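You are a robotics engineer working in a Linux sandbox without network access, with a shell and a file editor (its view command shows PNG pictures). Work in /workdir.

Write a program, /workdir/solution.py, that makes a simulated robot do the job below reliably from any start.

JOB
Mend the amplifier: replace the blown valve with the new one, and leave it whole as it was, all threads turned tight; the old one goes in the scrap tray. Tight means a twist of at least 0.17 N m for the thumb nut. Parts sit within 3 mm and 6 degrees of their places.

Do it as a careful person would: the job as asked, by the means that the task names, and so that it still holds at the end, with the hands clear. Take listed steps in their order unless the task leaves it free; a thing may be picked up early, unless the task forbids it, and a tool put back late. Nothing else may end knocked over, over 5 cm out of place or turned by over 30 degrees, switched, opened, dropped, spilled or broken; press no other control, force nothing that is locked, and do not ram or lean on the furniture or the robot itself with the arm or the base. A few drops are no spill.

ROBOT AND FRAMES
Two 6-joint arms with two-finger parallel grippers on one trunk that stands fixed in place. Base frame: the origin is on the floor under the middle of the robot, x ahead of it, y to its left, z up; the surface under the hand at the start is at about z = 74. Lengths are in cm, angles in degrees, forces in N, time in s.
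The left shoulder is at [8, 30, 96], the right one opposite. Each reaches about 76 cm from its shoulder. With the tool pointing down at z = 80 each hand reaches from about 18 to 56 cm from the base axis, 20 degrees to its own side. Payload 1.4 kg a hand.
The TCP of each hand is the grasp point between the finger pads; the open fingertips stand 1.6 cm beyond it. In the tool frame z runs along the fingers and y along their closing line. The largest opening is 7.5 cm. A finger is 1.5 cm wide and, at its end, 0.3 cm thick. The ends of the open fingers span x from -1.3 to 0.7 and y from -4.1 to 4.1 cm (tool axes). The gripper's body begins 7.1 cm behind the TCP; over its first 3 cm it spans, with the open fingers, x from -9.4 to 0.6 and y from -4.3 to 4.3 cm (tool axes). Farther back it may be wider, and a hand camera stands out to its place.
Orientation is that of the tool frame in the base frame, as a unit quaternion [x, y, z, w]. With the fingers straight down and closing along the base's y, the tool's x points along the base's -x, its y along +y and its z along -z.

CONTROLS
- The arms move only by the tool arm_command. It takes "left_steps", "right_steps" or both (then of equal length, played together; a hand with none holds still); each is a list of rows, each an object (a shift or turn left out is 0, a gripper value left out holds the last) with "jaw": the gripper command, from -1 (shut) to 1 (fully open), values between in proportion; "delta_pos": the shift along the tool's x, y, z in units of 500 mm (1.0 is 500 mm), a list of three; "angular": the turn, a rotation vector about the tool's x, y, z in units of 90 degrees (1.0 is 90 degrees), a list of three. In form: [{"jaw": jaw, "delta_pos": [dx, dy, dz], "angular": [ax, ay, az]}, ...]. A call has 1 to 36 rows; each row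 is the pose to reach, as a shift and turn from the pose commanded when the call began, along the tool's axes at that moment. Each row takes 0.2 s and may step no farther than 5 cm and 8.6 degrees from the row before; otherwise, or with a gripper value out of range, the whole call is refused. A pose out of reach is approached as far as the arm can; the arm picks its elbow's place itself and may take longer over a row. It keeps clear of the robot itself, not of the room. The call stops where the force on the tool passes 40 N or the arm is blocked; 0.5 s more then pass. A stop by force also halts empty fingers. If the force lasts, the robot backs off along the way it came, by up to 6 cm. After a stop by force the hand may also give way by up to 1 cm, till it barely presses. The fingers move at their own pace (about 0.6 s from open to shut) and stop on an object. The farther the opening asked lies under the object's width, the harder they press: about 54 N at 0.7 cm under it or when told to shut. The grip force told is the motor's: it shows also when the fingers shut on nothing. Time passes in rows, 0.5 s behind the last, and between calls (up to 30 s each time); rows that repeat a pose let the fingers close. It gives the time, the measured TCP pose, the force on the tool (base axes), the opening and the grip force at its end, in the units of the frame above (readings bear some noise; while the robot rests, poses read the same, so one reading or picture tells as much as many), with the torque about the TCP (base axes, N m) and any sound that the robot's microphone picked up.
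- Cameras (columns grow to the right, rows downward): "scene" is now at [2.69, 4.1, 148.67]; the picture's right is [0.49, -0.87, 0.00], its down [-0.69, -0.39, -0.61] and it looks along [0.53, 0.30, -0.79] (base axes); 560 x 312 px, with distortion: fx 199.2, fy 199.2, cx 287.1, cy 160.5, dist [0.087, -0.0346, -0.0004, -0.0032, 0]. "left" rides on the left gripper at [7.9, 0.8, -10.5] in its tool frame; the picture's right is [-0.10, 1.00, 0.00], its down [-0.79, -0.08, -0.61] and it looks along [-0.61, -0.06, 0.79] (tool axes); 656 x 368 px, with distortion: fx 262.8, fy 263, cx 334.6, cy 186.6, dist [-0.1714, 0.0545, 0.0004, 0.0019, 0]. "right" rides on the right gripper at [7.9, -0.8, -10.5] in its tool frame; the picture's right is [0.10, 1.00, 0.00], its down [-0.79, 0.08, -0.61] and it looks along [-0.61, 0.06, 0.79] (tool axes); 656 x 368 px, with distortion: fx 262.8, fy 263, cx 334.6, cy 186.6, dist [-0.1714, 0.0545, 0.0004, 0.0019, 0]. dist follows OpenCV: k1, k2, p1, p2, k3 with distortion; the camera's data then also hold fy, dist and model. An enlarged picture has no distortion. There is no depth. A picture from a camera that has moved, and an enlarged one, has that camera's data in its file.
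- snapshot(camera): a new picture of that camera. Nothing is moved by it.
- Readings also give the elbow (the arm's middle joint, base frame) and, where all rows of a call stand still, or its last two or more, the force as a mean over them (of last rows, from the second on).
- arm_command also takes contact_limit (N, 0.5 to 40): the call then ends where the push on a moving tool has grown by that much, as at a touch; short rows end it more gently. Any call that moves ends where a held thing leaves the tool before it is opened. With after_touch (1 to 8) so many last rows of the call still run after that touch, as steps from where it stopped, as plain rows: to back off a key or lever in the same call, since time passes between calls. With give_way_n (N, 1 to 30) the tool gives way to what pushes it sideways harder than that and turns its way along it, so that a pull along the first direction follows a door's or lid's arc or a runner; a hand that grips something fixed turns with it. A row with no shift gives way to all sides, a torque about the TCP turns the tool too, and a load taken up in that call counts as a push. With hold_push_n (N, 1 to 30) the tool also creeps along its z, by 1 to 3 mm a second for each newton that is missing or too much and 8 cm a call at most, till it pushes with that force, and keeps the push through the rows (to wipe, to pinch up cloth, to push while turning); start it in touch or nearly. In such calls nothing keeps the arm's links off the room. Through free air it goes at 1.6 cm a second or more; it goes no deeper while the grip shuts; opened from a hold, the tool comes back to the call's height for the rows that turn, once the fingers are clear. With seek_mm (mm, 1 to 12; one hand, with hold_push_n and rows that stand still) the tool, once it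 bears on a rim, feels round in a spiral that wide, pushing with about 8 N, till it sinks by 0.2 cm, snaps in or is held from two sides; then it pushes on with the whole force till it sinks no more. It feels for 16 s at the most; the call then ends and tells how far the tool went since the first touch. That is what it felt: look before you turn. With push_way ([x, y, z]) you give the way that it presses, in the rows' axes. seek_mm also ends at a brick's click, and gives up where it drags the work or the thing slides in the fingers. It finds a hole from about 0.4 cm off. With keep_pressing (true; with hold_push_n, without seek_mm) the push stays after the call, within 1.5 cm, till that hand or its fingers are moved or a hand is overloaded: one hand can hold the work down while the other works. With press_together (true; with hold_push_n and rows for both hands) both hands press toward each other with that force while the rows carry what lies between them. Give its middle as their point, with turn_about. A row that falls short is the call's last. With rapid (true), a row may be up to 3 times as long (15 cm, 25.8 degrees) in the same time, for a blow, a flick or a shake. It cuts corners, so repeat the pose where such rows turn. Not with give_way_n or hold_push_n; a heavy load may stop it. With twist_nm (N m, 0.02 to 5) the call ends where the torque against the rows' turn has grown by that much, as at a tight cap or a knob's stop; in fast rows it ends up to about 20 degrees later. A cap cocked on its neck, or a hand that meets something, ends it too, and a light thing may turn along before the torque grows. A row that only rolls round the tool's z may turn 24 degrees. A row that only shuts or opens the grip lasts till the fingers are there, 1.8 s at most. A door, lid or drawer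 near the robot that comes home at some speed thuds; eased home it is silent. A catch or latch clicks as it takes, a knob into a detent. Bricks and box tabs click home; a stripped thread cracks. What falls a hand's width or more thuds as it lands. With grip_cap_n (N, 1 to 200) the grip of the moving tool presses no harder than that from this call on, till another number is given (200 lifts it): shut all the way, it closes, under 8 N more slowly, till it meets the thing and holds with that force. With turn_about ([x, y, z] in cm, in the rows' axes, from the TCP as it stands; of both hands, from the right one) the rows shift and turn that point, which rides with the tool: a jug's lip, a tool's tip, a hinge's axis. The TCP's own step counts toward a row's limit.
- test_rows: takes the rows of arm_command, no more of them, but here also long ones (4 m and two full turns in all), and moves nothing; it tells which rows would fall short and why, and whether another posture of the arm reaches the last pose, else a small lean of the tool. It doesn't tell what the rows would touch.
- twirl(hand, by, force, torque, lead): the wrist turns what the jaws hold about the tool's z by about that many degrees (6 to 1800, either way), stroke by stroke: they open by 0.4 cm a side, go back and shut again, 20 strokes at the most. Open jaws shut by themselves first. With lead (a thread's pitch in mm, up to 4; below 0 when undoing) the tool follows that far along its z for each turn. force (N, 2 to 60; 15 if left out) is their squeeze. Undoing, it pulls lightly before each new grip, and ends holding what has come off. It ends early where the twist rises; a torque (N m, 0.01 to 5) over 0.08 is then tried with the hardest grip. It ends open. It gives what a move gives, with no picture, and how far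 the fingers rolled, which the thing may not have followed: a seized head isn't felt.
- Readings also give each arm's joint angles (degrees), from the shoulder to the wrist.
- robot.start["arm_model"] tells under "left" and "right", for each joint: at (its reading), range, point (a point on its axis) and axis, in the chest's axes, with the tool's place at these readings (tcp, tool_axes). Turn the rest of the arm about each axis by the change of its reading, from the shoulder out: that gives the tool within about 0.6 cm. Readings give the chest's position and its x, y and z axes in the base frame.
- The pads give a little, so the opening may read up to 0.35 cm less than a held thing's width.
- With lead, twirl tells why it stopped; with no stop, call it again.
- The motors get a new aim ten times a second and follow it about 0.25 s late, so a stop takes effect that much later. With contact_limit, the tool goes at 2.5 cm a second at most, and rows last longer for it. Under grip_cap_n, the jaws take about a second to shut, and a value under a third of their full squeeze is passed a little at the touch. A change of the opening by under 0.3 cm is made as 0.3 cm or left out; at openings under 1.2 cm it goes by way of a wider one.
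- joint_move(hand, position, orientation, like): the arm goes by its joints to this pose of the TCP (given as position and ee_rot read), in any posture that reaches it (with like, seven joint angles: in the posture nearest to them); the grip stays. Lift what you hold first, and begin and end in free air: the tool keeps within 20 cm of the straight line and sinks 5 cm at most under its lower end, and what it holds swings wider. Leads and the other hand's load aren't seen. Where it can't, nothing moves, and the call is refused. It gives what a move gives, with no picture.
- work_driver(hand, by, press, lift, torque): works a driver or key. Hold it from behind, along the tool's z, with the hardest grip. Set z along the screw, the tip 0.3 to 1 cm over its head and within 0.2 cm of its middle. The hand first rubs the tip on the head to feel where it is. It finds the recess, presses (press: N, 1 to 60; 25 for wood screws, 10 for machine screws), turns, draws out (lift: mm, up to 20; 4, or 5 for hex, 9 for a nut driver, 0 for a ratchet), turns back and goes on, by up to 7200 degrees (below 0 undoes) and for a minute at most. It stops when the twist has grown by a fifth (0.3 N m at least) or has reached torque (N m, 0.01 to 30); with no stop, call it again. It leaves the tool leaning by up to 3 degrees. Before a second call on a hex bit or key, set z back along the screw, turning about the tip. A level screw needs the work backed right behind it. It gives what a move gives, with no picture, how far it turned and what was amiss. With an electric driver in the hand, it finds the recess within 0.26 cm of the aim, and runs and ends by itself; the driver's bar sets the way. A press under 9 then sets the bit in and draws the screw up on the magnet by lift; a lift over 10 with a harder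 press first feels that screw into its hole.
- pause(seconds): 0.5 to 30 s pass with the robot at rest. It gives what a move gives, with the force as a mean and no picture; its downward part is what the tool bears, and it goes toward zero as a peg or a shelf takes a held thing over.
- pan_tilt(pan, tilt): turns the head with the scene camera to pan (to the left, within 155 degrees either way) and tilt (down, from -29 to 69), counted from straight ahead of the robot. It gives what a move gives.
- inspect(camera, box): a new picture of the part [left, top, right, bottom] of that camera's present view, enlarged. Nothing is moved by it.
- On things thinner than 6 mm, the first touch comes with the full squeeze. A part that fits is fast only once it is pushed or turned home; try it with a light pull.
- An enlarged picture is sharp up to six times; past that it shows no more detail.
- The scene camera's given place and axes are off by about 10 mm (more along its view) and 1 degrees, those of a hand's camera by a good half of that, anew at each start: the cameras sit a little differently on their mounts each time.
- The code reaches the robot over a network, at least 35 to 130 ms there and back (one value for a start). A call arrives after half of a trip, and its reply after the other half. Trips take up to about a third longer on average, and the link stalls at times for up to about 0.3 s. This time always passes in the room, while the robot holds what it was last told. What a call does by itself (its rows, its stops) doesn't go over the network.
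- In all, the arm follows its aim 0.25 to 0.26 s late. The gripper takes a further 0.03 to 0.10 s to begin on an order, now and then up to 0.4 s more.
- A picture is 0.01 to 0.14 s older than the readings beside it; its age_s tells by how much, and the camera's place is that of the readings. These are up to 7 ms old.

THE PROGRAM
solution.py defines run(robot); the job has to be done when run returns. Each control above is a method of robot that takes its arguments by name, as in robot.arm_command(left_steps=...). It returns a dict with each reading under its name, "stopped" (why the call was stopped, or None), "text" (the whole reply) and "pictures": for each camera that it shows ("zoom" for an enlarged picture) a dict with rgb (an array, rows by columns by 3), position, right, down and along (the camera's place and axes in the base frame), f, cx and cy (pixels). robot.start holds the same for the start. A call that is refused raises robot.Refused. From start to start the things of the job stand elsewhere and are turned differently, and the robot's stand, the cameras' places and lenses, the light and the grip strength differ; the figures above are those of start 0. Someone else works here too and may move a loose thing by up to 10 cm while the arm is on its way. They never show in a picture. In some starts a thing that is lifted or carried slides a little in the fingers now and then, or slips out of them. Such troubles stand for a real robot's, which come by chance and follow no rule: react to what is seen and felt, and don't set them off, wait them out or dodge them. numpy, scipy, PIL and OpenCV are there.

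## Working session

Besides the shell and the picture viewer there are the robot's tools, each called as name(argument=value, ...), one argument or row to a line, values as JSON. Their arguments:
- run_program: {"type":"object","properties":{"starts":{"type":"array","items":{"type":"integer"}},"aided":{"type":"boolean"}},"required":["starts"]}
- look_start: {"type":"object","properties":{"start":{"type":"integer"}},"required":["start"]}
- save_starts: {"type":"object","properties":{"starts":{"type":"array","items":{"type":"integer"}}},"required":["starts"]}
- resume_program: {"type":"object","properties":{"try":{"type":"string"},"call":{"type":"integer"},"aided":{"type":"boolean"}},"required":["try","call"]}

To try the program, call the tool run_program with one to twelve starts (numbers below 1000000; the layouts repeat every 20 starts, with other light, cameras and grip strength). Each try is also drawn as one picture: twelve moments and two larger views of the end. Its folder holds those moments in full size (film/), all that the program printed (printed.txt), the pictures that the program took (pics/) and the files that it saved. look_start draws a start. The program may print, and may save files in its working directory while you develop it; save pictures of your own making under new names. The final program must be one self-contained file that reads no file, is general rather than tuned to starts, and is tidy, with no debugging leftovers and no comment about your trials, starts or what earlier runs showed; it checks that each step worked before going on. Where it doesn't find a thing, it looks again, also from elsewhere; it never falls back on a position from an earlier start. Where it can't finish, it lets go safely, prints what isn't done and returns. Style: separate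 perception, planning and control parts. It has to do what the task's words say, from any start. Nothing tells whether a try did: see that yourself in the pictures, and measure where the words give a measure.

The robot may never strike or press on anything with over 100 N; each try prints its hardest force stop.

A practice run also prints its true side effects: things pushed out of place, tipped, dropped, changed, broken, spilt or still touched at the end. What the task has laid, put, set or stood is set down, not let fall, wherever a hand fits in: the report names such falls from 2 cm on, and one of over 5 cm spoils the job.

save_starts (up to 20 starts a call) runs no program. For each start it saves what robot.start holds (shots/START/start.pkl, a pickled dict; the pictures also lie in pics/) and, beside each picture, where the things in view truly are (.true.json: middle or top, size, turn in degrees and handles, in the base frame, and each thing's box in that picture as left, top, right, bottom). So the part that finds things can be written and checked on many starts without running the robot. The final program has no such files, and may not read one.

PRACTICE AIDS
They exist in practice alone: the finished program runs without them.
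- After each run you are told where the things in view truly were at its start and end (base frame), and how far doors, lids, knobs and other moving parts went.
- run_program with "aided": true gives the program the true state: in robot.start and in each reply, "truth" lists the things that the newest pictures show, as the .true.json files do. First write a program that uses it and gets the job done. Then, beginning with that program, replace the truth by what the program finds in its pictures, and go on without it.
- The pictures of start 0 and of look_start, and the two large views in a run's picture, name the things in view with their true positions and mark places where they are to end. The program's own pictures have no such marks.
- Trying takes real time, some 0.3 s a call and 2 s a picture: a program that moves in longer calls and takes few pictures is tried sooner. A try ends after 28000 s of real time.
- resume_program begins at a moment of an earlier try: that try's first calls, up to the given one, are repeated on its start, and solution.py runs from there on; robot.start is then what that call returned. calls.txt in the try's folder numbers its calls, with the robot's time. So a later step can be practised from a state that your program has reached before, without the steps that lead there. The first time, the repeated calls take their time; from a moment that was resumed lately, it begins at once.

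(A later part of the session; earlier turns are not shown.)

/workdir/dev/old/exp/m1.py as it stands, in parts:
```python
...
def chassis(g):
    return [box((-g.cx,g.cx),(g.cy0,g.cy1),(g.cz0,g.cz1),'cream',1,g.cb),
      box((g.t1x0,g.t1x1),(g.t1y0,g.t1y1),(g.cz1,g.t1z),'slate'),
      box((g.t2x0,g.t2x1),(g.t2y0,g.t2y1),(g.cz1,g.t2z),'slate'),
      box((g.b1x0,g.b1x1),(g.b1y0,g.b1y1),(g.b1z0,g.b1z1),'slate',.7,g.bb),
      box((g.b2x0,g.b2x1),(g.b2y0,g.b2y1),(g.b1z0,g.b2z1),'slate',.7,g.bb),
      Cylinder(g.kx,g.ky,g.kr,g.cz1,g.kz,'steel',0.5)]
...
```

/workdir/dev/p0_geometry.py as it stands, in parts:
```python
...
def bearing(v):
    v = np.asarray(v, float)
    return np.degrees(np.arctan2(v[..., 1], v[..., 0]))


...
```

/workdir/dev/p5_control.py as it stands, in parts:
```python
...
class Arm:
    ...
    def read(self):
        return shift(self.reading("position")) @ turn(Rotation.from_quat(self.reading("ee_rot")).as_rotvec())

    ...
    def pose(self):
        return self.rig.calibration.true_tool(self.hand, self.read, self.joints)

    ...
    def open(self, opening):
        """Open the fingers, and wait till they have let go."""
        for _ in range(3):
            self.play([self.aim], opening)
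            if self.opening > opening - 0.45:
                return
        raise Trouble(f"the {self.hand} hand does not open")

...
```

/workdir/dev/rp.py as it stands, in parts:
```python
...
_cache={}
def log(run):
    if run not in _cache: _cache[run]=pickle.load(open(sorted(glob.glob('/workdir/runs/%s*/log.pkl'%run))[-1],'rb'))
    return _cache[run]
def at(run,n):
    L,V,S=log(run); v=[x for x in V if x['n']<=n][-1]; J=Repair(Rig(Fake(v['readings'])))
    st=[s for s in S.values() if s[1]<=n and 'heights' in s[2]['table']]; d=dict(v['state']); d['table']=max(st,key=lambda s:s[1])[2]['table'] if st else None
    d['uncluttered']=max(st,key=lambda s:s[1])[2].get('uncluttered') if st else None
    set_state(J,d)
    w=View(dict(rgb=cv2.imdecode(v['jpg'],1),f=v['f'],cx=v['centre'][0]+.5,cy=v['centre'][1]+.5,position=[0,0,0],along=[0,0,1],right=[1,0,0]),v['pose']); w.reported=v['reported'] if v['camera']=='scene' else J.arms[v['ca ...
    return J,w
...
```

run_program(
  starts=[232,233,234,235,236,237,238,239,240,241,243,244],
  aided=true,
)

```text
start 232: the program ran to its end; ended at 1067 s after 723 calls; force stops 0; side effects: none; picture: runs/050_start232/film.png
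truly, at the start (base frame, cm): valve amplifier middle [47.6, 15.2, 82.6], turned -69.0 degrees; guard cage middle [44.0, 13.9, 85.7], turned -69.0 degrees; new valve middle [64.6, -3.5, 75.5], turned -141.0 degrees; valve shield middle [44.0, 13.9, 83.8], turned -69.0 degrees; thumb nut middle [41.6, 20.2, 90.6], turned -69.0 degrees; thumb nut middle [46.4, 7.5, 90.6], turned -69.0 degrees; scrap tray top [69.7, -16.3, 74.4], turned 135.0 degrees; scrap tray middle [69.7, -16.3, 75.5], turned -45.0 degrees; leaflet middle [76.6, 29.9, 87.3], turned -35.0 degrees
truly, at the end (base frame, cm): valve amplifier middle [47.6, 15.2, 82.6], turned -69.0 degrees; guard cage middle [43.9, 14.0, 85.7], turned -69.0 degrees; valve shield middle [44.0, 13.9, 83.8], turned -69.0 degrees; thumb nut middle [41.6, 20.2, 90.6], turned -141.0 degrees; thumb nut middle [46.4, 7.5, 90.6], turned 41.0 degrees; blown valve middle [70.4, -16.3, 76.0], turned -97.0 degrees; scrap tray top [69.7, -16.3, 74.4], turned 135.0 degrees
undone: [] time 1066.6

start 233: the program ran to its end; ended at 1089 s after 735 calls; force stops 0; side effects: none; picture: runs/050_start233/film.png
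truly, at the start (base frame, cm): valve amplifier middle [46.6, 26.5, 82.6], turned -71.0 degrees; guard cage middle [43.0, 25.2, 85.7], turned -71.0 degrees; new valve middle [44.4, 5.4, 75.5], turned -139.0 degrees; valve shield middle [43.0, 25.2, 83.8], turned -71.0 degrees; thumb nut middle [40.8, 31.7, 90.6], turned -71.0 degrees; thumb nut middle [45.2, 18.8, 90.6], turned -71.0 degrees; scrap tray top [42.7, -5.8, 74.4], turned 90.0 degrees; transistor middle [44.7, -30.0, 74.7], turned -90.0 degrees; transistor middle [38.7, -36.2, 74.7], turned -90.0 degrees; yellow potentiometer middle [44.7, -36.2, 75.7], turned -90.0 degrees; white jack socket middle [50.7, -29.8, 74.7], turned -90.0 degrees; blue potentiometer middle [50.7, -36.2, 75.7], turned -90.0 degrees; pedal battery middle [37.7, -43.2, 74.8], turned -90.0 degrees; circuit board middle [49.2, -43.2, 75.6], turned -90.0 degrees; parts rest middle [49.2, -43.2, 74.6], turned -90.0 degrees; black jack socket middle [56.7, -30.2, 74.7], turned -90.0 degrees
truly, at the end (base frame, cm): valve amplifier middle [46.6, 26.5, 82.6], turned -71.0 degrees; guard cage middle [43.0, 25.4, 85.7], turned -71.0 degrees; new valve middle [43.0, 25.2, 83.5], turned 178.0 degrees; valve shield middle [43.0, 25.2, 83.8], turned -71.0 degrees; thumb nut middle [40.8, 31.7, 90.6], turned -118.0 degrees; thumb nut middle [45.2, 18.8, 90.6], turned 173.0 degrees; blown valve middle [42.9, -5.5, 76.0], turned -163.0 degrees; scrap tray top [42.7, -5.8, 74.4], turned 90.0 degrees; pedal battery middle [37.7, -43.2, 74.8], turned -90.0 degrees; pedal base middle [49.2, -54.0, 75.0], turned -90.0 degrees; pedal cover middle [49.2, -64.8, 75.5], turned -90.0 degrees; circuit board middle [49.2, -43.2, 75.6], turned -90.0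 degrees; yellow potentiometer middle [44.7, -36.2, 75.7], turned -90.0 degrees; parts rest middle [49.2, -43.2, 74.6], turned -90.0 degrees; blue potentiometer middle [50.7, -36.2, 75.7], turned -90.0 degrees
undone: [] time 1088.7

start 234: the program ran to its end; ended at 1866 s after 1251 calls; force stops 0; side effects: none; picture: runs/050_start234/film.png
truly, at the start (base frame, cm): valve amplifier middle [49.1, 7.7, 82.6], turned -109.0 degrees; guard cage middle [45.5, 9.0, 85.7], turned -109.0 degrees; new valve middle [65.2, 1.6, 75.6], turned -99.0 degrees; valve shield middle [45.5, 9.0, 83.8], turned -109.0 degrees; thumb nut middle [47.8, 15.4, 90.6], turned -109.0 degrees; thumb nut middle [43.3, 2.6, 90.6], turned -109.0 degrees; scrap tray top [52.7, -15.8, 74.4], turned 90.0 degrees; transistor middle [48.7, -46.2, 74.7], turned -90.0 degrees; scrap tray middle [52.7, -15.8, 75.5], turned -90.0 degrees; yellow potentiometer middle [54.7, -46.2, 75.7], turned -90.0 degrees; white jack socket middle [60.7, -39.8, 74.7], turned -90.0 degrees; pedal battery middle [47.7, -53.2, 74.8], turned -90.0 degrees; black jack socket middle [66.7, -40.2, 74.7], turned -90.0 degrees; circuit board middle [59.2, -53.2, 75.6], turned -90.0 degrees; valve stand middle [66.7, -15.2, 74.9], turned -90.0 degrees; parts rest middle [59.2, -53.2, 74.6], turned -90.0 degrees
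truly, at the end (base frame, cm): valve amplifier middle [49.1, 7.7, 82.6], turned -109.0 degrees; guard cage middle [45.6, 9.0, 85.7], turned -109.0 degrees; valve shield middle [45.5, 9.0, 83.8], turned -110.0 degrees; thumb nut middle [5.3, 15.5, 5.2], turned 47.0 degrees; thumb nut middle [43.3, 2.6, 90.6], turned -137.0 degrees; blown valve middle [52.1, -16.0, 76.0], turned -176.0 degrees; scrap tray top [52.7, -15.8, 74.4], turned 90.0 degrees; pedal battery middle [47.7, -53.2, 74.8], turned -90.0 degrees; transistor middle [48.7, -46.2, 74.7], turned -90.0 degrees; yellow potentiometer middle [54.7, -46.2, 75.7], turned -90.0 degrees; transistor middle [54.7, -40.0, 74.7], turned -90.0 degrees; circuit board middle [59.2, -53.2, 75.6], turned -90.0 degrees; parts rest middle [59.2, -53.2, 74.6], turned -90.0 degrees; pedal base middle [59.2, -64.0, 75.0], turned -90.0 degrees
While taking off the thumb nut: the left arm was stopped (stopped in row 9 (left hand): the held thing left the tool; the commanded pose is now the measured one).
While picking up the thumb nut: cannot find the thumb nut.
While picking up the thumb nut: cannot find the thumb nut.
While picking up the thumb nut: cannot find the thumb nut.
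While picking up the thumb nut: the thumb nut is not where it was.
While picking up the thumb nut: the thumb nut is not where it was.
While picking up the thumb nut: the thumb nut is not where it was.
While tightening a thumb nut: found no way to get at the thumb nut.
While tightening a thumb nut: cannot find the thumb nut.
enough

start 235: the program ran to its end; ended at 1142 s after 724 calls; force stops 0; side effects: none; picture: runs/050_start235/film.png
truly, at the start (base frame, cm): valve amplifier middle [51.2, -24.5, 82.6], turned -138.0 degrees; guard cage middle [48.7, -21.7, 85.7], turned -138.0 degrees; new valve middle [32.3, -45.1, 75.5], turned 144.0 degrees; valve shield middle [48.7, -21.7, 83.8], turned -138.0 degrees; thumb nut middle [53.8, -17.1, 90.6], turned -138.0 degrees; thumb nut middle [43.6, -26.2, 90.6], turned -138.0 degrees; scrap tray top [22.6, -44.9, 74.4], turned 45.0 degrees; scrap tray middle [22.6, -44.9, 75.5], turned -135.0 degrees; valve stand middle [41.7, -44.1, 74.9], turned -120.0 degrees; white jack socket middle [11.2, -67.6, 74.7], turned -135.0 degrees
truly, at the end (base frame, cm): valve amplifier middle [51.2, -24.5, 82.6], turned -138.0 degrees; guard cage middle [48.7, -21.7, 85.7], turned -139.0 degrees; valve shield middle [48.7, -21.7, 83.8], turned -138.0 degrees; thumb nut middle [53.8, -17.1, 90.6], turned 153.0 degrees; thumb nut middle [43.6, -26.2, 90.6], turned 54.0 degrees; blown valve middle [23.4, -44.7, 76.0], turned -52.0 degrees; scrap tray top [22.4, -44.8, 74.4], turned 46.0 degrees; scrap tray middle [22.4, -44.8, 75.5], turned -134.0 degrees; white jack socket middle [11.2, -67.6, 74.7], turned -135.0 degrees; valve stand middle [41.7, -44.1, 74.9], turned -120.0 degrees;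 black jack socket middle [15.2, -72.0, 74.7], turned -135.0 degrees; blue potentiometer middle [6.7, -72.1, 75.7], turned -135.0 degrees; red potentiometer middle [11.0, -76.3, 75.7], turned -135.0 degrees; yellow potentiometer middle [2.5, -67.8, 75.7], turned -135.0 degrees; circuit board middle [0.7, -75.9, 75.6], turned -135.0 degrees; parts rest middle [0.7, -75.9, 74.6], turned -135.0 degrees
undone: [] time 1141.2

start 236: the program ran to its end; ended at 1035 s after 663 calls; force stops 0; side effects: none; picture: runs/050_start236/film.png
truly, at the start (base frame, cm): valve amplifier middle [46.9, 31.2, 82.6], turned -71.0 degrees; keeper bar middle [43.3, 30.0, 88.6], turned -71.0 degrees; guard cage middle [43.3, 30.0, 85.7], turned -71.0 degrees; new valve middle [56.3, 12.0, 75.5], turned 111.0 degrees; valve shield middle [43.3, 30.0, 83.8], turned -71.0 degrees; thumb nut middle [41.1, 36.4, 90.6], turned -71.0 degrees; thumb nut middle [45.4, 23.5, 90.6], turned -71.0 degrees; scrap tray top [41.9, 2.0, 74.4], turned -30.0 degrees; transistor middle [44.7, -30.0, 74.7], turned -90.0 degrees; transistor middle [38.7, -36.2, 74.7], turned -90.0 degrees; yellow potentiometer middle [44.7, -36.2, 75.7], turned -90.0 degrees; white jack socket middle [50.7, -29.8, 74.7], turned -90.0 degrees; blue potentiometer middle [50.7, -36.2, 75.7], turned -90.0 degrees; pedal battery middle [37.7, -43.2, 74.8], turned -90.0 degrees; circuit board middle [49.2, -43.2, 75.6], turned -90.0 degrees; parts rest middle [49.2, -43.2, 74.6], turned -90.0 degrees
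truly, at the end (base frame, cm): valve amplifier middle [46.9, 31.2, 82.6], turned -71.0 degrees; keeper bar middle [43.3, 29.9, 88.6], turned -71.0 degrees; guard cage middle [43.3, 30.1, 85.7], turned -71.0 degrees; new valve middle [43.3, 30.0, 83.5], turned 167.0 degrees; valve shield middle [43.3, 30.0, 83.8], turned -72.0 degrees; thumb nut middle [41.1, 36.4, 90.6], turned 172.0 degrees; thumb nut middle [45.4, 23.5, 90.6], turned -90.0 degrees; blown valve middle [42.3, 1.8, 76.0], turned 43.0 degrees; scrap tray top [41.9, 2.0, 74.4], turned -30.0 degrees; pedal battery middle [37.7, -43.2, 74.8], turned -90.0 degrees; pedal base middle [49.2, -54.0, 75.0], turned -90.0 degrees; pedal cover middle [49.2, -64.8, 75.5], turned -90.0 degrees; circuit board middle [49.2, -43.2, 75.6], turned -90.0 degrees; yellow potentiometer middle [44.7, -36.2, 75.7], turned -90.0 degrees; parts rest middle [49.2, -43.2, 74.6], turned -90.0 degrees; blue potentiometer middle [50.7, -36.2, 75.7], turned -90.0 degrees
undone: [] time 1034.1

start 237: the program ran to its end; ended at 1023 s after 706 calls; force stops 0; side effects: none; picture: runs/050_start237/film.png
truly, at the start (base frame, cm): valve amplifier middle [48.8, 21.2, 82.6], turned -52.0 degrees; guard cage middle [45.8, 18.8, 85.7], turned -52.0 degrees; new valve middle [40.3, 7.8, 75.5], turned -102.0 degrees; valve shield middle [45.8, 18.8, 83.8], turned -52.0 degrees; thumb nut middle [41.6, 24.1, 90.6], turned -52.0 degrees; thumb nut middle [50.0, 13.5, 90.6], turned -52.0 degrees; scrap tray top [62.2, -6.4, 74.4], turned -34.0 degrees; scrap tray middle [62.2, -6.4, 75.5], turned 146.0 degrees; leaflet middle [73.4, 33.1, 87.3], turned -60.0 degrees; transistor middle [81.2, -33.6,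 74.7], turned -45.0 degrees; transistor middle [81.1, -25.0, 74.7], turned -45.0 degrees
truly, at the end (base frame, cm): valve amplifier middle [48.8, 21.2, 82.6], turned -52.0 degrees; guard cage middle [45.8, 18.7, 85.7], turned -51.0 degrees; new valve middle [45.8, 18.8, 83.5], turned -44.0 degrees; valve shield middle [45.8, 18.8, 83.8], turned -51.0 degrees; thumb nut middle [41.6, 24.1, 90.6], turned -95.0 degrees; thumb nut middle [50.0, 13.5, 90.6], turned -140.0 degrees; blown valve middle [63.3, -7.1, 76.0], turned 56.0 degrees; scrap tray top [62.2, -6.4, 74.4], turned -34.0 degrees
undone: [] time 1023.0

start 238: the program ran to its end; ended at 1084 s after 745 calls; force stops 0; side effects: none; picture: runs/050_start238/film.png
truly, at the start (base frame, cm): valve amplifier middle [48.3, 14.2, 82.6], turned -68.0 degrees; guard cage middle [44.8, 12.8, 85.7], turned -68.0 degrees; new valve middle [67.4, 2.4, 75.5], turned 148.0 degrees; valve shield middle [44.8, 12.8, 83.8], turned -68.0 degrees; thumb nut middle [42.3, 19.1, 90.6], turned -68.0 degrees; thumb nut middle [47.3, 6.5, 90.6], turned -68.0 degrees; scrap tray top [49.4, -12.3, 74.4], turned 157.0 degrees; transistor middle [49.7, -40.0, 74.7], turned -90.0 degrees; transistor middle [43.7, -46.2, 74.7], turned -90.0 degrees; yellow potentiometer middle [49.7, -46.2, 75.7], turned -90.0 degrees; scrap tray middle [49.4, -12.3, 75.5], turned -23.0 degrees; blue potentiometer middle [55.7, -46.2, 75.7], turned -90.0 degrees; pedal battery middle [42.7, -53.2, 74.8], turned -90.0 degrees; valve stand middle [61.7, -15.2, 74.9], turned -90.0 degrees; circuit board middle [54.2, -53.2, 75.6], turned -90.0 degrees; parts rest middle [54.2, -53.2, 74.6], turned -90.0 degrees
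truly, at the end (base frame, cm): valve amplifier middle [48.3, 14.2, 82.6], turned -68.0 degrees; guard cage middle [44.7, 12.7, 85.7], turned -68.0 degrees; valve shield middle [44.7, 12.8, 83.8], turned -68.0 degrees; thumb nut middle [42.2, 19.1, 90.6], turned -123.0 degrees; thumb nut middle [47.2, 6.5, 90.6], turned -165.0 degrees; blown valve middle [49.6, -12.5, 76.0], turned 67.0 degrees; scrap tray top [49.4, -12.3, 74.4], turned 157.0 degrees; pedal battery middle [42.7, -53.2, 74.8], turned -90.0 degrees; transistor middle [43.7, -46.2, 74.7], turned -90.0 degrees; yellow potentiometer middle [49.7, -46.2, 75.7], turned -90.0 degrees; circuit board middle [54.2, -53.2, 75.6], turned -90.0 degrees; transistor middle [49.7, -40.0, 74.7], turned -90.0 degrees; parts rest middle [54.2, -53.2, 74.6], turned -90.0 degrees; pedal base middle [54.2, -64.0, 75.0], turned -90.0 degrees; blue potentiometer middle [55.7, -46.2, 75.7], turned -90.0 degrees
undone: [] time 1084.3

start 239: the program ran to its end; ended at 1118 s after 749 calls; force stops 0; side effects: none; picture: runs/050_start239/film.png
truly, at the start (base frame, cm): valve amplifier middle [46.9, 10.2, 82.6], turned -85.0 degrees; guard cage middle [43.1, 9.9, 85.7], turned -85.0 degrees; new valve middle [72.8, -22.0, 75.6], turned -169.0 degrees; valve shield middle [43.1, 9.9, 83.8], turned -85.0 degrees; thumb nut middle [42.5, 16.7, 90.6], turned -85.0 degrees; thumb nut middle [43.7, 3.1, 90.6], turned -85.0 degrees; scrap tray top [61.2, -14.5, 74.4], turned -27.0 degrees; scrap tray middle [61.2, -14.5, 75.5], turned 153.0 degrees; leaflet middle [74.7, 27.0, 87.3], turned -56.0 degrees; valve stand middle [79.1, -13.1, 74.9], turned -45.0 degrees
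truly, at the end (base frame, cm): valve amplifier middle [46.9, 10.2, 82.6], turned -85.0 degrees; guard cage middle [43.0, 9.9, 85.7], turned -85.0 degrees; new valve middle [43.1, 9.9, 83.5], turned -51.0 degrees; valve shield middle [43.1, 9.9, 83.8], turned -85.0 degrees; thumb nut middle [42.5, 16.7, 90.6], turned 149.0 degrees; thumb nut middle [43.7, 3.1, 90.6], turned -81.0 degrees; blown valve middle [61.7, -14.5, 75.9], turned -117.0 degrees; scrap tray top [61.2, -14.5, 74.4], turned -27.0 degrees
undone: [] time 1117.9

start 240: the program ran to its end; ended at 1160 s after 781 calls; force stops 0; side effects: none; picture: runs/050_start240/film.png
truly, at the start (base frame, cm): valve amplifier middle [47.5, 13.7, 82.6], turned -83.0 degrees; guard cage middle [43.8, 13.2, 85.7], turned -83.0 degrees; new valve middle [65.1, 4.6, 75.5], turned -152.0 degrees; valve shield middle [43.7, 13.2, 83.8], turned -83.0 degrees; thumb nut middle [43.0, 20.0, 90.6], turned -83.0 degrees; thumb nut middle [44.5, 6.5, 90.6], turned -83.0 degrees; scrap tray top [50.8, -8.6, 74.4], turned -76.0 degrees; transistor middle [49.7, -35.0, 74.7], turned -90.0 degrees; transistor middle [43.7, -41.2, 74.7], turned -90.0 degrees; yellow potentiometer middle [49.7, -41.2, 75.7], turned -90.0 degrees; white jack socket middle [55.7, -34.8, 74.7], turned -90.0 degrees; pedal battery middle [42.7, -48.2, 74.8], turned -90.0 degrees; black jack socket middle [61.7, -35.2, 74.7], turned -90.0 degrees; circuit board middle [54.2, -48.2, 75.6], turned -90.0 degrees; parts rest middle [54.2, -48.2, 74.6], turned -90.0 degrees; scrap tray middle [50.8, -8.6, 75.5], turned 104.0 degrees
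truly, at the end (base frame, cm): valve amplifier middle [47.5, 13.7, 82.6], turned -83.0 degrees; guard cage middle [43.8, 13.3, 85.7], turned -83.0 degrees; valve shield middle [43.7, 13.2, 83.8], turned -78.0 degrees; thumb nut middle [43.0, 20.0, 90.6], turned -60.0 degrees; thumb nut middle [44.5, 6.5, 90.6], turned -37.0 degrees; blown valve middle [50.9, -8.8, 76.0], turned -176.0 degrees; scrap tray top [50.8, -8.6, 74.4], turned -76.0 degrees; pedal battery middle [42.7, -48.2, 74.8], turned -90.0 degrees; transistor middle [43.7, -41.2, 74.7], turned -90.0 degrees; yellow potentiometer middle [49.7, -41.2, 75.7], turned -90.0 degrees; circuit board middle [54.2, -48.2, 75.6], turned -90.0 degrees; pedal base middle [54.2, -59.0, 75.0], turned -90.0 degrees; parts rest middle [54.2, -48.2, 74.6], turned -90.0 degrees; pedal cover middle [54.2, -69.8, 75.5], turned -90.0 degrees; transistor middle [49.7, -35.0, 74.7], turned -90.0 degrees; blue potentiometer middle [55.7, -41.2, 75.7], turned -90.0 degrees
While taking off the thumb nut: the left arm was stopped (stopped in row 4 (left hand): the held thing left the tool; the commanded pose is now the measured one).
undone: [] time 1159.7

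start 241: the program ran to its end; ended at 1155 s after 785 calls; force stops 0; side effects: none; picture: runs/050_start241/film.png
truly, at the start (base frame, cm): valve amplifier middle [44.7, 15.1, 82.6], turned -63.0 degrees; guard cage middle [41.3, 13.3, 85.7], turned -63.0 degrees; new valve middle [80.1, -17.9, 75.6], turned -71.0 degrees; valve shield middle [41.3, 13.3, 83.8], turned -63.0 degrees; thumb nut middle [38.2, 19.4, 90.6], turned -63.0 degrees; thumb nut middle [44.4, 7.3, 90.6], turned -63.0 degrees; scrap tray top [63.5, -9.3, 74.4], turned -41.0 degrees; scrap tray middle [63.5, -9.3, 75.5], turned 139.0 degrees; leaflet middle [78.1, 28.1, 87.3], turned -52.0 degrees
truly, at the end (base frame, cm): valve amplifier middle [44.7, 15.1, 82.6], turned -63.0 degrees; guard cage middle [41.2, 13.4, 85.7], turned -63.0 degrees; new valve middle [41.3, 13.3, 83.5], turned -149.0 degrees; valve shield middle [41.3, 13.3, 83.8], turned -63.0 degrees; thumb nut middle [38.2, 19.4, 90.6], turned -134.0 degrees; thumb nut middle [44.4, 7.3, 90.6], turned -118.0 degrees; blown valve middle [63.8, -9.5, 75.9], turned -135.0 degrees; scrap tray top [63.5, -9.3, 74.4], turned -41.0 degrees
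undone: [] time 1154.6

start 243: the program ran to its end; ended at 1029 s after 697 calls; force stops 0; side effects: none; picture: runs/050_start243/film.png
truly, at the start (base frame, cm): valve amplifier middle [41.4, 11.6, 82.6], turned -74.0 degrees; guard cage middle [37.7, 10.6, 85.7], turned -74.0 degrees; new valve middle [64.3, -11.8, 75.5], turned 54.0 degrees; valve shield middle [37.7, 10.6, 83.8], turned -74.0 degrees; thumb nut middle [35.9, 17.1, 90.6], turned -74.0 degrees; thumb nut middle [39.6, 4.0, 90.6], turned -74.0 degrees; scrap tray top [37.7, -15.8, 74.4], turned 90.0 degrees; transistor middle [39.7, -40.0, 74.7], turned -90.0 degrees; white jack socket middle [45.7, -39.8, 74.7], turned -90.0 degrees; scrap tray middle [37.7, -15.8, 75.5], turned -90.0 degrees; black jack socket middle [51.7, -40.2, 74.7], turned -90.0 degrees; yellow potentiometer middle [39.7, -46.2, 75.7], turned -90.0 degrees; blue potentiometer middle [45.7, -46.2, 75.7], turned -90.0 degrees; transistor middle [33.7, -46.2, 74.7], turned -90.0 degrees; valve stand middle [51.7, -15.2, 74.9], turned -90.0 degrees; red potentiometer middle [51.7, -46.2, 75.7], turned -90.0 degrees
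truly, at the end (base frame, cm): valve amplifier middle [41.4, 11.6, 82.6], turned -74.0 degrees; guard cage middle [37.8, 10.5, 85.7], turned -74.0 degrees; new valve middle [37.7, 10.6, 83.5], turned -162.0 degrees; valve shield middle [37.7, 10.6, 83.8], turned -73.0 degrees; thumb nut middle [35.9, 17.1, 90.6], turned -116.0 degrees; thumb nut middle [39.6, 4.0, 90.6], turned -177.0 degrees; blown valve middle [37.4, -15.9, 76.0], turned -178.0 degrees; scrap tray top [37.7, -15.8, 74.4], turned 90.0 degrees; pedal battery middle [32.7, -53.2, 74.8], turned -90.0 degrees; transistor middle [33.7, -46.2, 74.7], turned -90.0 degrees; yellow potentiometer middle [39.7, -46.2, 75.7], turned -90.0 degrees; circuit board middle [44.2, -53.2, 75.6], turned -90.0 degrees; parts rest middle [44.2, -53.2, 74.6], turned -90.0 degrees; pedal base middle [44.2, -64.0, 75.0], turned -90.0 degrees; blue potentiometer middle [45.7, -46.2, 75.7], turned -90.0 degrees; white jack socket middle [45.7, -39.8, 74.7], turned -90.0 degrees
undone: [] time 1029.0

start 244: the program ran to its end; ended at 1195 s after 854 calls; force stops 0; side effects: none; picture: runs/050_start244/film.png
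truly, at the start (base frame, cm): valve amplifier middle [47.0, -12.7, 82.6], turned -173.0 degrees; guard cage middle [46.6, -9.0, 85.7], turned -173.0 degrees; new valve middle [42.4, -36.1, 75.6], turned -168.0 degrees; valve shield middle [46.6, -9.0, 83.8], turned -173.0 degrees; thumb nut middle [53.4, -8.2, 90.6], turned -173.0 degrees; thumb nut middle [39.8, -9.7, 90.6], turned -173.0 degrees; scrap tray top [22.6, -30.8, 74.4], turned 45.0 degrees; valve stand middle [32.9, -40.2, 74.9], turned -135.0 degrees; scrap tray middle [22.6, -30.8, 75.5], turned -135.0 degrees; leaflet middle [67.1, -39.8, 87.3], turned -142.0 degrees; black jack socket middle [15.2, -57.9, 74.7], turned -135.0 degrees; white jack socket middle [11.2, -53.4, 74.7], turned -135.0 degrees; red potentiometer middle [11.0, -62.2, 75.7], turned -135.0 degrees; blue potentiometer middle [6.7, -57.9, 75.7], turned -135.0 degrees
truly, at the end (base frame, cm): valve amplifier middle [47.0, -12.7, 82.6], turned -173.0 degrees; guard cage middle [46.6, -8.9, 85.7], turned -173.0 degrees; valve shield middle [46.6, -9.0, 83.8], turned -167.0 degrees; thumb nut middle [53.4, -8.2, 90.6], turned -161.0 degrees; thumb nut middle [39.8, -9.7, 90.6], turned 59.0 degrees; blown valve middle [21.3, -32.5, 76.0], turned 174.0 degrees; scrap tray top [22.6, -30.8, 74.4], turned 45.0 degrees; valve stand middle [32.9, -40.2, 74.9], turned -135.0 degrees; foot switch middle [8.3, -69.4, 76.0], turned -135.0 degrees; scrap tray middle [22.6, -30.8, 75.5], turned -135.0 degrees; leaflet middle [13.1, -89.5, 87.3], turned -135.0 degrees
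undone: [] time 1194.6
```

```bash
cd /workdir/dev; for r in 240 244; do echo == $r; grep -n "valve shield" ../runs/050_start$r/trace.txt | cut -c1-175 | tail -22; done; cat > /tmp/a.py <<'E'
exec(open('/workdir/dev/rp.py').read())
for run in ('050_start240','050_start244'):
    L,V,S=log(run); last=None; out=[]
    for i,(n,k,r) in enumerate(L):
        for t in r.get('truth') or []:
            if t['name']=='valve shield' and 'centre' in t:
                key=(t['yaw'],)
                if key!=last: out.append('%d:%s yaw %s'%(i+1,t['centre'],t['yaw']))
                last=key
    print(run,'; '.join(out)); _cache.clear()
E
OMP_NUM_THREADS=1 python3 /tmp/a.py
```

```text
== 240
253: 305  442.8 stand_up(valve shield)
365: 449  662.2 fit_part(valve shield)
366: 449  662.2   bring(valve shield, ., l13)
367: 449  662.2     transfer(valve shield, .) -> l13 cost -4.7  
368: 449  662.2     grasp(valve shield, l13, @[37.7 42.  74. ])
370: 452  668.8         fit_resting(view452, valve shield, @[37.7 42.  74. ], 0.60, 4) -> fit 0.80/183  
371: 452  668.8       sight(valve shield, left) ->  valve shield at [37.69 42.19 78.39] err [-1.11  1.09 -0.01] tilt 1.3/0 
372: 456  671.7         fit_resting(view456, valve shield, @[37.7 42.3 74. ], 0.60, 4) -> fit 0.80/173  
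373: 456  671.7       seems_moved(left, valve shield) -> False valve shield at [37.69 42.19 78.39] err [-1.11  1.09 -0.01] tilt 1.3/0 
375: 461  677.2       -> True valve shield at [37.69 42.19 78.39] err [-1.11  0.99 -0.01] tilt 1.3/0 
376: 461  677.2     lift(left, valve shield)
377: 463  679.7       raise_clear valve shield 4.5 lags [0.27 0.31]
378: 463  679.7       ->  valve shield at [37.35 42.11 82.57] err [-1.05  1.01  0.07] tilt 1.3/1 
379: 463  679.7     transfer(valve shield, .) -> l13 cost 1.0  
380: 463  679.7   mate(left, valve shield, @[43.1 13.7 79.3])
384: 468  687.5       fit_gripped(view468, valve shield, 0.25, 2.50) -> fit 0.89/180  
385: 468  687.5     sight_load(left, valve shield) ->  valve shield at [42.86 13.76 96.64] err [-0.64  0.46 -0.06] tilt 1.2/1 
391: 484  706.5     ->  valve shield at [43.14 13.75 83.7 ] err [-0.66  0.55 -0.2 ] tilt 0.0/0 
392: 484  706.5   press_home(left, valve shield)
399: 492  718.0   release(left, valve shield, amplifier) ->  valve shield at [43.14 13.75 83.7 ] err [-0.56  0.55 -0.1 ] tilt 0.0/0 
400: 492  718.0   check_seated(left, valve shield)
403: 496  720.4     fit_seated(view496, valve shield) -> fit 0.85/196  
== 244
254: 328  459.1 stand_up(valve shield)
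361: 449  627.7 fit_part(valve shield)
362: 449  627.7   bring(valve shield, ., r44)
363: 449  627.7     transfer(valve shield, .) -> r44 cost -3.1  cpu 3.6
364: 449  627.7     grasp(valve shield, r44, @[ 26.8 -14.1  74. ])
366: 452  635.6         fit_resting(view452, valve shield, @[ 26.8 -14.1  74. ], 0.60, 4) -> fit 0.80/170  
367: 452  635.6       sight(valve shield, right) ->  valve shield at [ 26.96 -14.07  78.4 ] err [ 0.26  0.93 -0.  ] tilt 1.3/0 
368: 456  638.5         fit_resting(view456, valve shield, @[ 26.9 -14.   74. ], 0.60, 4) -> fit 0.83/166  
369: 456  638.5       seems_moved(right, valve shield) -> False valve shield at [ 26.96 -14.07  78.4 ] err [ 0.26  0.93 -0.  ] tilt 1.3/0 
371: 461  644.0       -> True valve shield at [ 26.96 -14.07  78.4 ] err [ 0.36  0.83 -0.  ] tilt 1.3/0 
372: 461  644.0     lift(right, valve shield)
373: 463  646.5       raise_clear valve shield 4.5 lags [0.29 0.3 ]
374: 463  646.5       ->  valve shield at [ 26.68 -14.26  82.6 ] err [ 0.38  0.84 -0.  ] tilt 1.5/1 
375: 463  646.5     transfer(valve shield, .) -> r44 cost 2.3  
376: 463  646.5   mate(right, valve shield, @[47.1 -8.2 79.3])
380: 468  653.4       fit_gripped(view468, valve shield, 0.25, 2.50) -> fit 0.94/165  
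381: 468  653.4     sight_load(right, valve shield) ->  valve shield at [46.78 -8.64 96.55] err [ 0.48  0.76 -0.05] tilt 1.1/1 
387: 484  672.1     ->  valve shield at [47.08 -8.22 83.72] err [ 0.48  0.78 -0.18] tilt 0.0/0 
388: 484  672.1   press_home(right, valve shield)
395: 492  683.8   release(right, valve shield, amplifier) ->  valve shield at [47.08 -8.22 83.72] err [ 0.48  0.78 -0.08] tilt 0.0/0 
396: 492  683.8   check_seated(right, valve shield)
399: 496  686.1     fit_seated(view496, valve shield) -> fit 0.87/167  
050_start240 1:[43.7, 13.2, 83.8] yaw -83.0; 295:[38.8, 41.2, 83.3] yaw -41.0; 464:[43.5, 13.3, 96.7] yaw -78.0
050_start244 1:[46.6, -9.0, 83.8] yaw -173.0; 318:[26.7, -14.9, 83.4] yaw -136.0; 321:[26.7, -15.0, 79.9] yaw -131.0; 464:[46.2, -9.4, 96.6] yaw -168.0; 469:[46.3, -9.2, 96.7] yaw -167.0; 471:[46.5, -9.0, 93.8] yaw -168.0; 483:[46.7, -8.9, 83.9] yaw -167.0
```

```bash
cd /workdir; grep -n TROUBLE -m1 -B12 -A22 runs/050_start234/trace.txt | cut -c1-175
```

```text
86-  97  160.2     stroke (550,30) off [-0.03  0.08  0.07] w 2.38 tz -0.11 [(91.2, 34.0, 0)] h 0.54
87- 101  167.8     stroke (550,30) off [-0.16 -0.03 -0.08] w 2.38 tz -0.10 [(91.2, -124.0, 0)] h 0.60
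88- 103  170.7     comes_off() -> False  
89- 108  176.4       learn left fit 0.77/407 surprise 1.8
90- 108  176.4     observe_amplifier(view108) -> True  
91- 109  180.7     stroke (550,30) off [0.27 0.01 0.36] w 2.35 tz -0.07 [(91.8, 80.0, 1)] h 0.60
92- 112  184.7     comes_off() -> True  
93- 112  184.7   transfer(thumb nut, .) -> l0 cost 0.4  
94- 112  184.7   bring(thumb nut, .)
95- 112  184.7     transfer(thumb nut, .) -> l0 cost 0.4  
96- 113  188.0     !! stopped: stopped in row 9 (left hand): the held thing left the tool; the commanded pose is now the measured one
97- 113  188.0     heard thud, thud
98: 113  188.0     !! TROUBLE the left arm was stopped (stopped in row 9 (left hand): the held thing left the tool; the commanded pose is now the measured one)
99- 113  188.0 recover(thumb nut)
100- 113  188.0   back_off()
101- 116  193.0     travel(left, @[ 23.2  54.6 102. ]) -> None  
102- 120  195.0   find_on_seat(scene, thumb nut) ->  thumb nut at [44.   26.39 90.75] err [ 0.7  23.79  0.15] tilt 0.7/0 
103- 120  195.0   survey((amplifier), (thumb nut))
104- 124  196.3       learn scene fit 0.96/661 surprise 0.6
105- 124  196.3     observe_amplifier(view124) -> True  
106- 124  196.3       find_on_seat(scene, thumb nut) ->  thumb nut at [44.   26.39 90.75] err [ 0.7  23.79  0.15] tilt 0.7/0 
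107- 125  196.3       find_near(scene, thumb nut, @[45.6 19.4 79.4]) ->  thumb nut at [44.   26.39 90.75] err [ 0.7  23.79  0.15] tilt 0.7/0 
108- 127  203.7           travel(right, @[ 49.7 -10.1  84.3], 7.50) -> None  
109- 129  204.8           find_near(right, thumb nut, @[49.5 -3.8 80.6]) ->  thumb nut at [49.27 -4.43 80.57] err [  5.97  -7.03 -10.03] tilt 90.0/0 
110- 130  207.5           travel(right, @[ 40.5 -10.3  85.9], 7.50) -> None  
111- 132  208.6           find_near(right, thumb nut, @[49.5 -3.8 80.6]) ->  thumb nut at [49.27 -4.43 80.57] err [  5.97  -7.03 -10.03] tilt 90.0/0 
112- 133  212.5           travel(right, @[ 23.2 -54.6 102. ]) -> None  
113- 134  217.4           travel(left, @[33.7 -7.5 88.7], 7.50) -> None  
114- 136  218.5           find_near(left, thumb nut, @[49.5 -3.8 80.6]) ->  thumb nut at [49.27 -4.43 80.57] err [  5.97  -7.03 -10.03] tilt 90.0/0 
115- 137  223.9           travel(left, @[ 23.2  54.6 102. ]) -> None  
116- 137  223.9         look_closely(thumb nut) ->  thumb nut at [49.27 -4.43 80.57] err [  5.97  -7.03 -10.03] tilt 90.0/0 
117- 137  223.9       find_near(scene, thumb nut, @[49.2 -4.3 79.4]) ->  thumb nut at [49.27 -4.43 80.57] err [  5.97  -7.03 -10.03] tilt 90.0/0 
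118- 138  223.9       find_near(scene, thumb nut, @[ 64.9 -17.4  75.9]) ->  thumb nut at [49.27 -4.43 80.57] err [  5.97  -7.03 -10.03] tilt 90.0/0 
119- 139  223.9       find_near(scene, thumb nut, @[ 64.9 -17.4  75.9]) ->  thumb nut at [49.27 -4.43 80.57] err [  5.97  -7.03 -10.03] tilt 90.0/0 
120- 139  223.9     find_in(view123, thumb nut) ->  thumb nut at [49.27 -4.43 80.57] err [  5.97  -7.03 -10.03] tilt 90.0/0 
```

```bash
cd /workdir/dev; cat > /tmp/a.py <<'E'
exec(open('/workdir/dev/rp.py').read())
np.set_printoptions(precision=1,suppress=True,linewidth=190)
for run in ('050_start240','050_start244'):
    L,V,S=log(run); last=None
    for v in V:
        if not (280<v['n']<330 or 445<v['n']<498): continue
        J,w=at(run,v['n']); sh=J.world.shield
        t=[t for t in v['truth'] or [] if t['name']=='valve shield' and 'centre' in t]
        print(run[-3:],v['n'],v['camera'],'carrier',type(sh.carrier).__name__,'yaw %.1f'%bearing(sh.pose[:3,0]),'amp %.1f'%bearing(J.world.chassis.pose[:3,0]),[(x['yaw'],x['centre']) for x in t])
    _cache.clear()
E
OMP_NUM_THREADS=1 python3 /tmp/a.py; sed -n 232,254p ../runs/050_start244/trace.txt | cut -c1-170; grep -n "SHIELD" p3_models.py
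```

```text
240 285 left carrier Thing yaw -82.9 amp -82.9 [(-83.0, [43.7, 13.2, 83.8])]
240 287 left carrier Thing yaw -82.9 amp -82.9 [(-83.0, [43.7, 13.2, 83.8])]
240 297 left carrier Arm yaw -44.9 amp -82.9 [(-41.0, [38.8, 41.2, 83.3])]
240 305 left carrier NoneType yaw -44.8 amp -82.9 [(-41.0, [38.8, 41.1, 78.4])]
240 308 left carrier NoneType yaw -44.9 amp -82.9 [(-41.0, [38.8, 41.1, 78.4])]
240 317 left carrier NoneType yaw -44.9 amp -82.9 [(-41.0, [38.8, 41.1, 78.4])]
240 319 left carrier NoneType yaw -44.9 amp -82.9 [(-41.0, [38.8, 41.1, 78.4])]
240 326 left carrier NoneType yaw -44.9 amp -82.9 [(-41.0, [38.8, 41.1, 78.4])]
240 447 left carrier NoneType yaw -44.9 amp -82.9 [(-41.0, [38.8, 41.1, 78.4])]
240 449 left carrier NoneType yaw -44.9 amp -82.9 [(-41.0, [38.8, 41.1, 78.4])]
240 452 left carrier NoneType yaw -44.9 amp -82.9 [(-41.0, [38.8, 41.1, 78.4])]
240 456 left carrier NoneType yaw -45.1 amp -82.9 [(-41.0, [38.8, 41.1, 78.4])]
240 466 left carrier Arm yaw -82.4 amp -82.9 [(-78.0, [43.5, 13.3, 96.7])]
240 468 left carrier Arm yaw -82.4 amp -82.9 [(-78.0, [43.5, 13.3, 96.7])]
240 478 left carrier Arm yaw -82.8 amp -82.9 [(-78.0, [43.7, 13.2, 87.2])]
240 494 left carrier Thing yaw -82.8 amp -82.8 [(-78.0, [43.7, 13.2, 83.8])]
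240 496 left carrier Thing yaw -82.8 amp -82.8 [(-78.0, [43.7, 13.2, 83.8])]
244 283 right carrier Thing yaw -172.5 amp -172.5 [(-173.0, [46.6, -9.0, 83.8])]
244 285 right carrier Thing yaw -172.5 amp -172.5 [(-173.0, [46.6, -9.0, 83.8])]
244 290 right carrier Thing yaw -172.5 amp -172.5 [(-173.0, [46.6, -9.0, 83.8])]
244 298 right carrier Thing yaw -172.5 amp -172.5 [(-173.0, [46.6, -9.0, 83.8])]
244 301 right carrier Thing yaw -172.5 amp -172.5 [(-173.0, [46.6, -9.0, 83.8])]
244 308 right carrier Thing yaw -172.5 amp -172.5 [(-173.0, [46.6, -9.0, 83.8])]
244 310 right carrier Thing yaw -172.5 amp -172.5 [(-173.0, [46.6, -9.0, 83.8])]
244 320 right carrier Arm yaw -135.3 amp -172.5 [(-136.0, [26.6, -15.0, 83.3])]
244 328 right carrier NoneType yaw -135.2 amp -172.5 [(-131.0, [26.7, -15.0, 78.4])]
244 447 right carrier NoneType yaw -135.2 amp -172.4 [(-131.0, [26.7, -15.0, 78.4])]
244 449 right carrier NoneType yaw -135.2 amp -172.4 [(-131.0, [26.7, -15.0, 78.4])]
244 452 right carrier NoneType yaw -135.2 amp -172.4 [(-131.0, [26.7, -15.0, 78.4])]
244 456 right carrier NoneType yaw -135.6 amp -172.4 [(-131.0, [26.7, -15.0, 78.4])]
244 466 right carrier Arm yaw -172.2 amp -172.4 [(-168.0, [46.3, -9.4, 96.6])]
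244 468 right carrier Arm yaw -172.2 amp -172.4 [(-168.0, [46.3, -9.4, 96.6])]
244 478 right carrier Arm yaw -172.5 amp -172.4 [(-168.0, [46.5, -9.0, 87.1])]
244 494 right carrier Thing yaw -172.4 amp -172.4 [(-167.0, [46.6, -9.0, 83.8])]
244 496 right carrier Thing yaw -172.4 amp -172.4 [(-167.0, [46.6, -9.0, 83.8])]
 299  427.9       travel(right, @[46.7 -8.7 91.8], 6.40) -> None  
 301  429.0         learn right fit 0.85/357 surprise 2.7
 301  429.0       observe_amplifier(view301) -> True  
 306  434.8       heard pop
 306  434.8       close 30 width 4.00 grip 29.0
 306  434.8       -> True valve shield at [47.09 -8.34 83.7 ] err [ 0.49  0.66 -0.1 ] tilt 0.0/0 
 308  435.8       learn right fit 0.85/304 surprise 1.5
 308  435.8     observe_amplifier(view308) -> True  
 310  437.1     fit_gripped(view310, valve shield, 0.25, 2.50) -> fit 0.92/141  
 310  437.1     bias [-0.02  0.02  0.01 -0.19  0.03  0.1 ] valve shield at [47.09 -8.34 83.7 ] err [ 0.49  0.66 -0.1 ] tilt 0.0/0
 310  437.1     lift(right, valve shield)
 317  445.1       raise_clear valve shield 13.0 lags [0.71 0.57 0.7  0.74 0.35]
 317  445.1       ->  valve shield at [46.98 -8.4  96.34] err [ 0.58  0.7  -0.06] tilt 0.6/1 
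 317  445.1     transfer(valve shield, .) -> r44 cost 0.6  
 318  449.6   travel(right, @[ 26.8 -14.7  86.7]) -> None  
 320  450.6     fit_gripped(view320, valve shield, 0.25, 2.50) -> fit 0.94/170  
 320  450.6   sight_load(right, valve shield) ->  valve shield at [ 26.86 -14.24  83.23] err [ 0.26  0.76 -0.07] tilt 0.5/1 
 320  450.6   set_down(right, valve shield, @[ 27.  -14.   74.4])
 326  458.1     release(right, valve shield) ->  valve shield at [ 26.99 -14.08  78.49] err [0.29 0.92 0.09] tilt 0.4/0 
 326  458.1     ->  valve shield at [ 26.99 -14.08  78.49] err [0.29 0.92 0.09] tilt 0.0/0 
 328  459.1     fit_resting(view328, valve shield, @[ 27.  -14.1  74.1], 0.60, 4) -> fit 0.82/166  
 328  459.1   sight(valve shield, right) ->  valve shield at [ 26.89 -14.14  78.33] err [ 0.19  0.86 -0.07] tilt 1.1/0 
 328  459.1 stand_up(valve shield)
13:SHIELD_HEIGHT = 8.8
57:SHIELD = [Cylinder(0, 0, 2.04, 0, SHIELD_HEIGHT, "red"), disc(0, 0, 1.09, SHIELD_HEIGHT, "maroon")]
```

```bash
cd /workdir; grep -n "TROUBLE\|look_closely\|sight(thumb\|rescue(" runs/050_start234/trace.txt | cut -c1-165 | sed -n 1,70p
```

```text
98: 113  188.0     !! TROUBLE the left arm was stopped (stopped in row 9 (left hand): the held thing left the tool; the commanded pose is now the measured one)
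116: 137  223.9         look_closely(thumb nut) ->  thumb nut at [49.27 -4.43 80.57] err [  5.97  -7.03 -10.03] tilt 90.0/0 
135: 158  253.9         look_closely(thumb nut) ->  thumb nut at [49.31 -4.45 80.57] err [  6.01  -7.05 -10.03] tilt 90.0/0 
150: 176  282.2         look_closely(thumb nut) ->  thumb nut at [49.25 -4.84 80.57] err [  5.95  -7.44 -10.03] tilt 90.0/0 
165: 194  311.2         look_closely(thumb nut) ->  thumb nut at [49.37 -4.13 80.57] err [  6.07  -6.73 -10.03] tilt 90.0/0 
211: 245  383.5     !! TROUBLE cannot find the thumb nut
244: 286  427.7         look_closely(thumb nut) ->  thumb nut at [49.25 -4.83 80.57] err [  5.95  -7.43 -10.03] tilt 90.0/0 
259: 304  457.1         look_closely(thumb nut) ->  thumb nut at [49.38 -4.09 80.57] err [  6.08  -6.69 -10.03] tilt 90.0/0 
308: 361  534.1     !! TROUBLE cannot find the thumb nut
339: 400  577.1         look_closely(thumb nut) ->  thumb nut at [49.32 -4.88 80.57] err [  6.02  -7.48 -10.03] tilt 90.0/0 
354: 418  606.3         look_closely(thumb nut) ->  thumb nut at [49.4  -4.09 80.57] err [  6.1   -6.69 -10.03] tilt 90.0/0 
397: 463  674.7     !! TROUBLE cannot find the thumb nut
449: 558  824.9   sight(thumb nut, left) ->  thumb nut at [44.33 27.04 74.52] err [-1.37  0.64 -0.08] tilt 0.3/0 
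553: 668  993.9         look_closely(thumb nut) ->  thumb nut at [43.43  9.02 88.47] err [ -2.27 -17.38  13.87] tilt 90.0/0 
563: 680 1019.0         look_closely(thumb nut) ->  thumb nut at [48.81 10.22 80.01] err [  3.11 -16.18   5.41] tilt 0.0/0 
570: 688 1025.8         look_closely(thumb nut) ->  thumb nut at [40.6   6.28 88.52] err [ -5.1  -20.12  13.92] tilt 90.0/0 
574: 692 1031.0   rescue(thumb nut)
575: 692 1031.0     rescue(thumb nut) -> (right cost 2 open 3.8 pinch [0.  0.  0.8] tilt 56,@[ 47.  -36.8  74.4])  cpu 3.8
580: 697 1044.7       !! TROUBLE the thumb nut is not where it was
591: 712 1063.8         look_closely(thumb nut) ->  thumb nut at [41.04  6.36 87.95] err [ -4.66 -20.04  13.35] tilt 0.0/0 
596: 716 1068.7   rescue(thumb nut)
597: 716 1068.7     rescue(thumb nut) -> (left cost 0 open 3.8 pinch [-0.  -0.   0.8] tilt 35,@[67.2 23.5 74.4])  cpu 4.5
602: 721 1081.6       !! TROUBLE the thumb nut is not where it was
613: 736 1100.3         look_closely(thumb nut) ->  thumb nut at [44.74  9.68 88.51] err [ -0.96 -16.72  13.91] tilt 90.0/0 
618: 740 1107.6   rescue(thumb nut)
619: 740 1107.6     rescue(thumb nut) -> (right cost 1 open 3.8 pinch [-0.  -0.   0.8] tilt 56,@[ 47.  -36.8  74.4])  cpu 3.7
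624: 745 1119.5       !! TROUBLE the thumb nut is not where it was
841: 984 1461.9       sight(thumb nut, left) ->  thumb nut at [44.14 26.76 74.48] err [-1.56  0.36 -0.12] tilt 0.6/0 
930:1104 1654.4           look_closely(thumb nut) ->  thumb nut at [48.15 -4.53 80.66] err [ 4.85 -7.13 -9.94] tilt 90.0/0 
947:1108 1660.7     rescue(thumb nut)
948:1108 1660.7       rescue(thumb nut) -> (right cost 47 open 3.8 pinch [ 0.  -0.   0.8] tilt 40,@[ 50.  -31.9  75.5])  cpu 5.7
954:1115 1676.5       sight(thumb nut, right) ->  thumb nut at [53.13  1.14 80.61] err [ 9.83 -1.46 -9.99] tilt 90.0/0 
969:1115 1676.5     rescue(thumb nut)
970:1115 1676.5       rescue(thumb nut) -> None  cpu 4.2
971:1115 1676.5       !! TROUBLE found no way to get at the thumb nut
1004:1155 1726.4           look_closely(thumb nut) ->  thumb nut at [49.22 -4.87 80.61] err [ 5.92 -7.47 -9.99] tilt 90.0/0 
1019:1173 1755.2           look_closely(thumb nut) ->  thumb nut at [49.35 -4.11 80.61] err [ 6.05 -6.71 -9.99] tilt 90.0/0 
1064:1222 1828.0       !! TROUBLE cannot find the thumb nut
1081:1245 1864.0         look_closely(thumb nut) ->  thumb nut at [49.19 -4.5  80.61] err [ 5.89 -7.1  -9.99] tilt 90.0/0 
```

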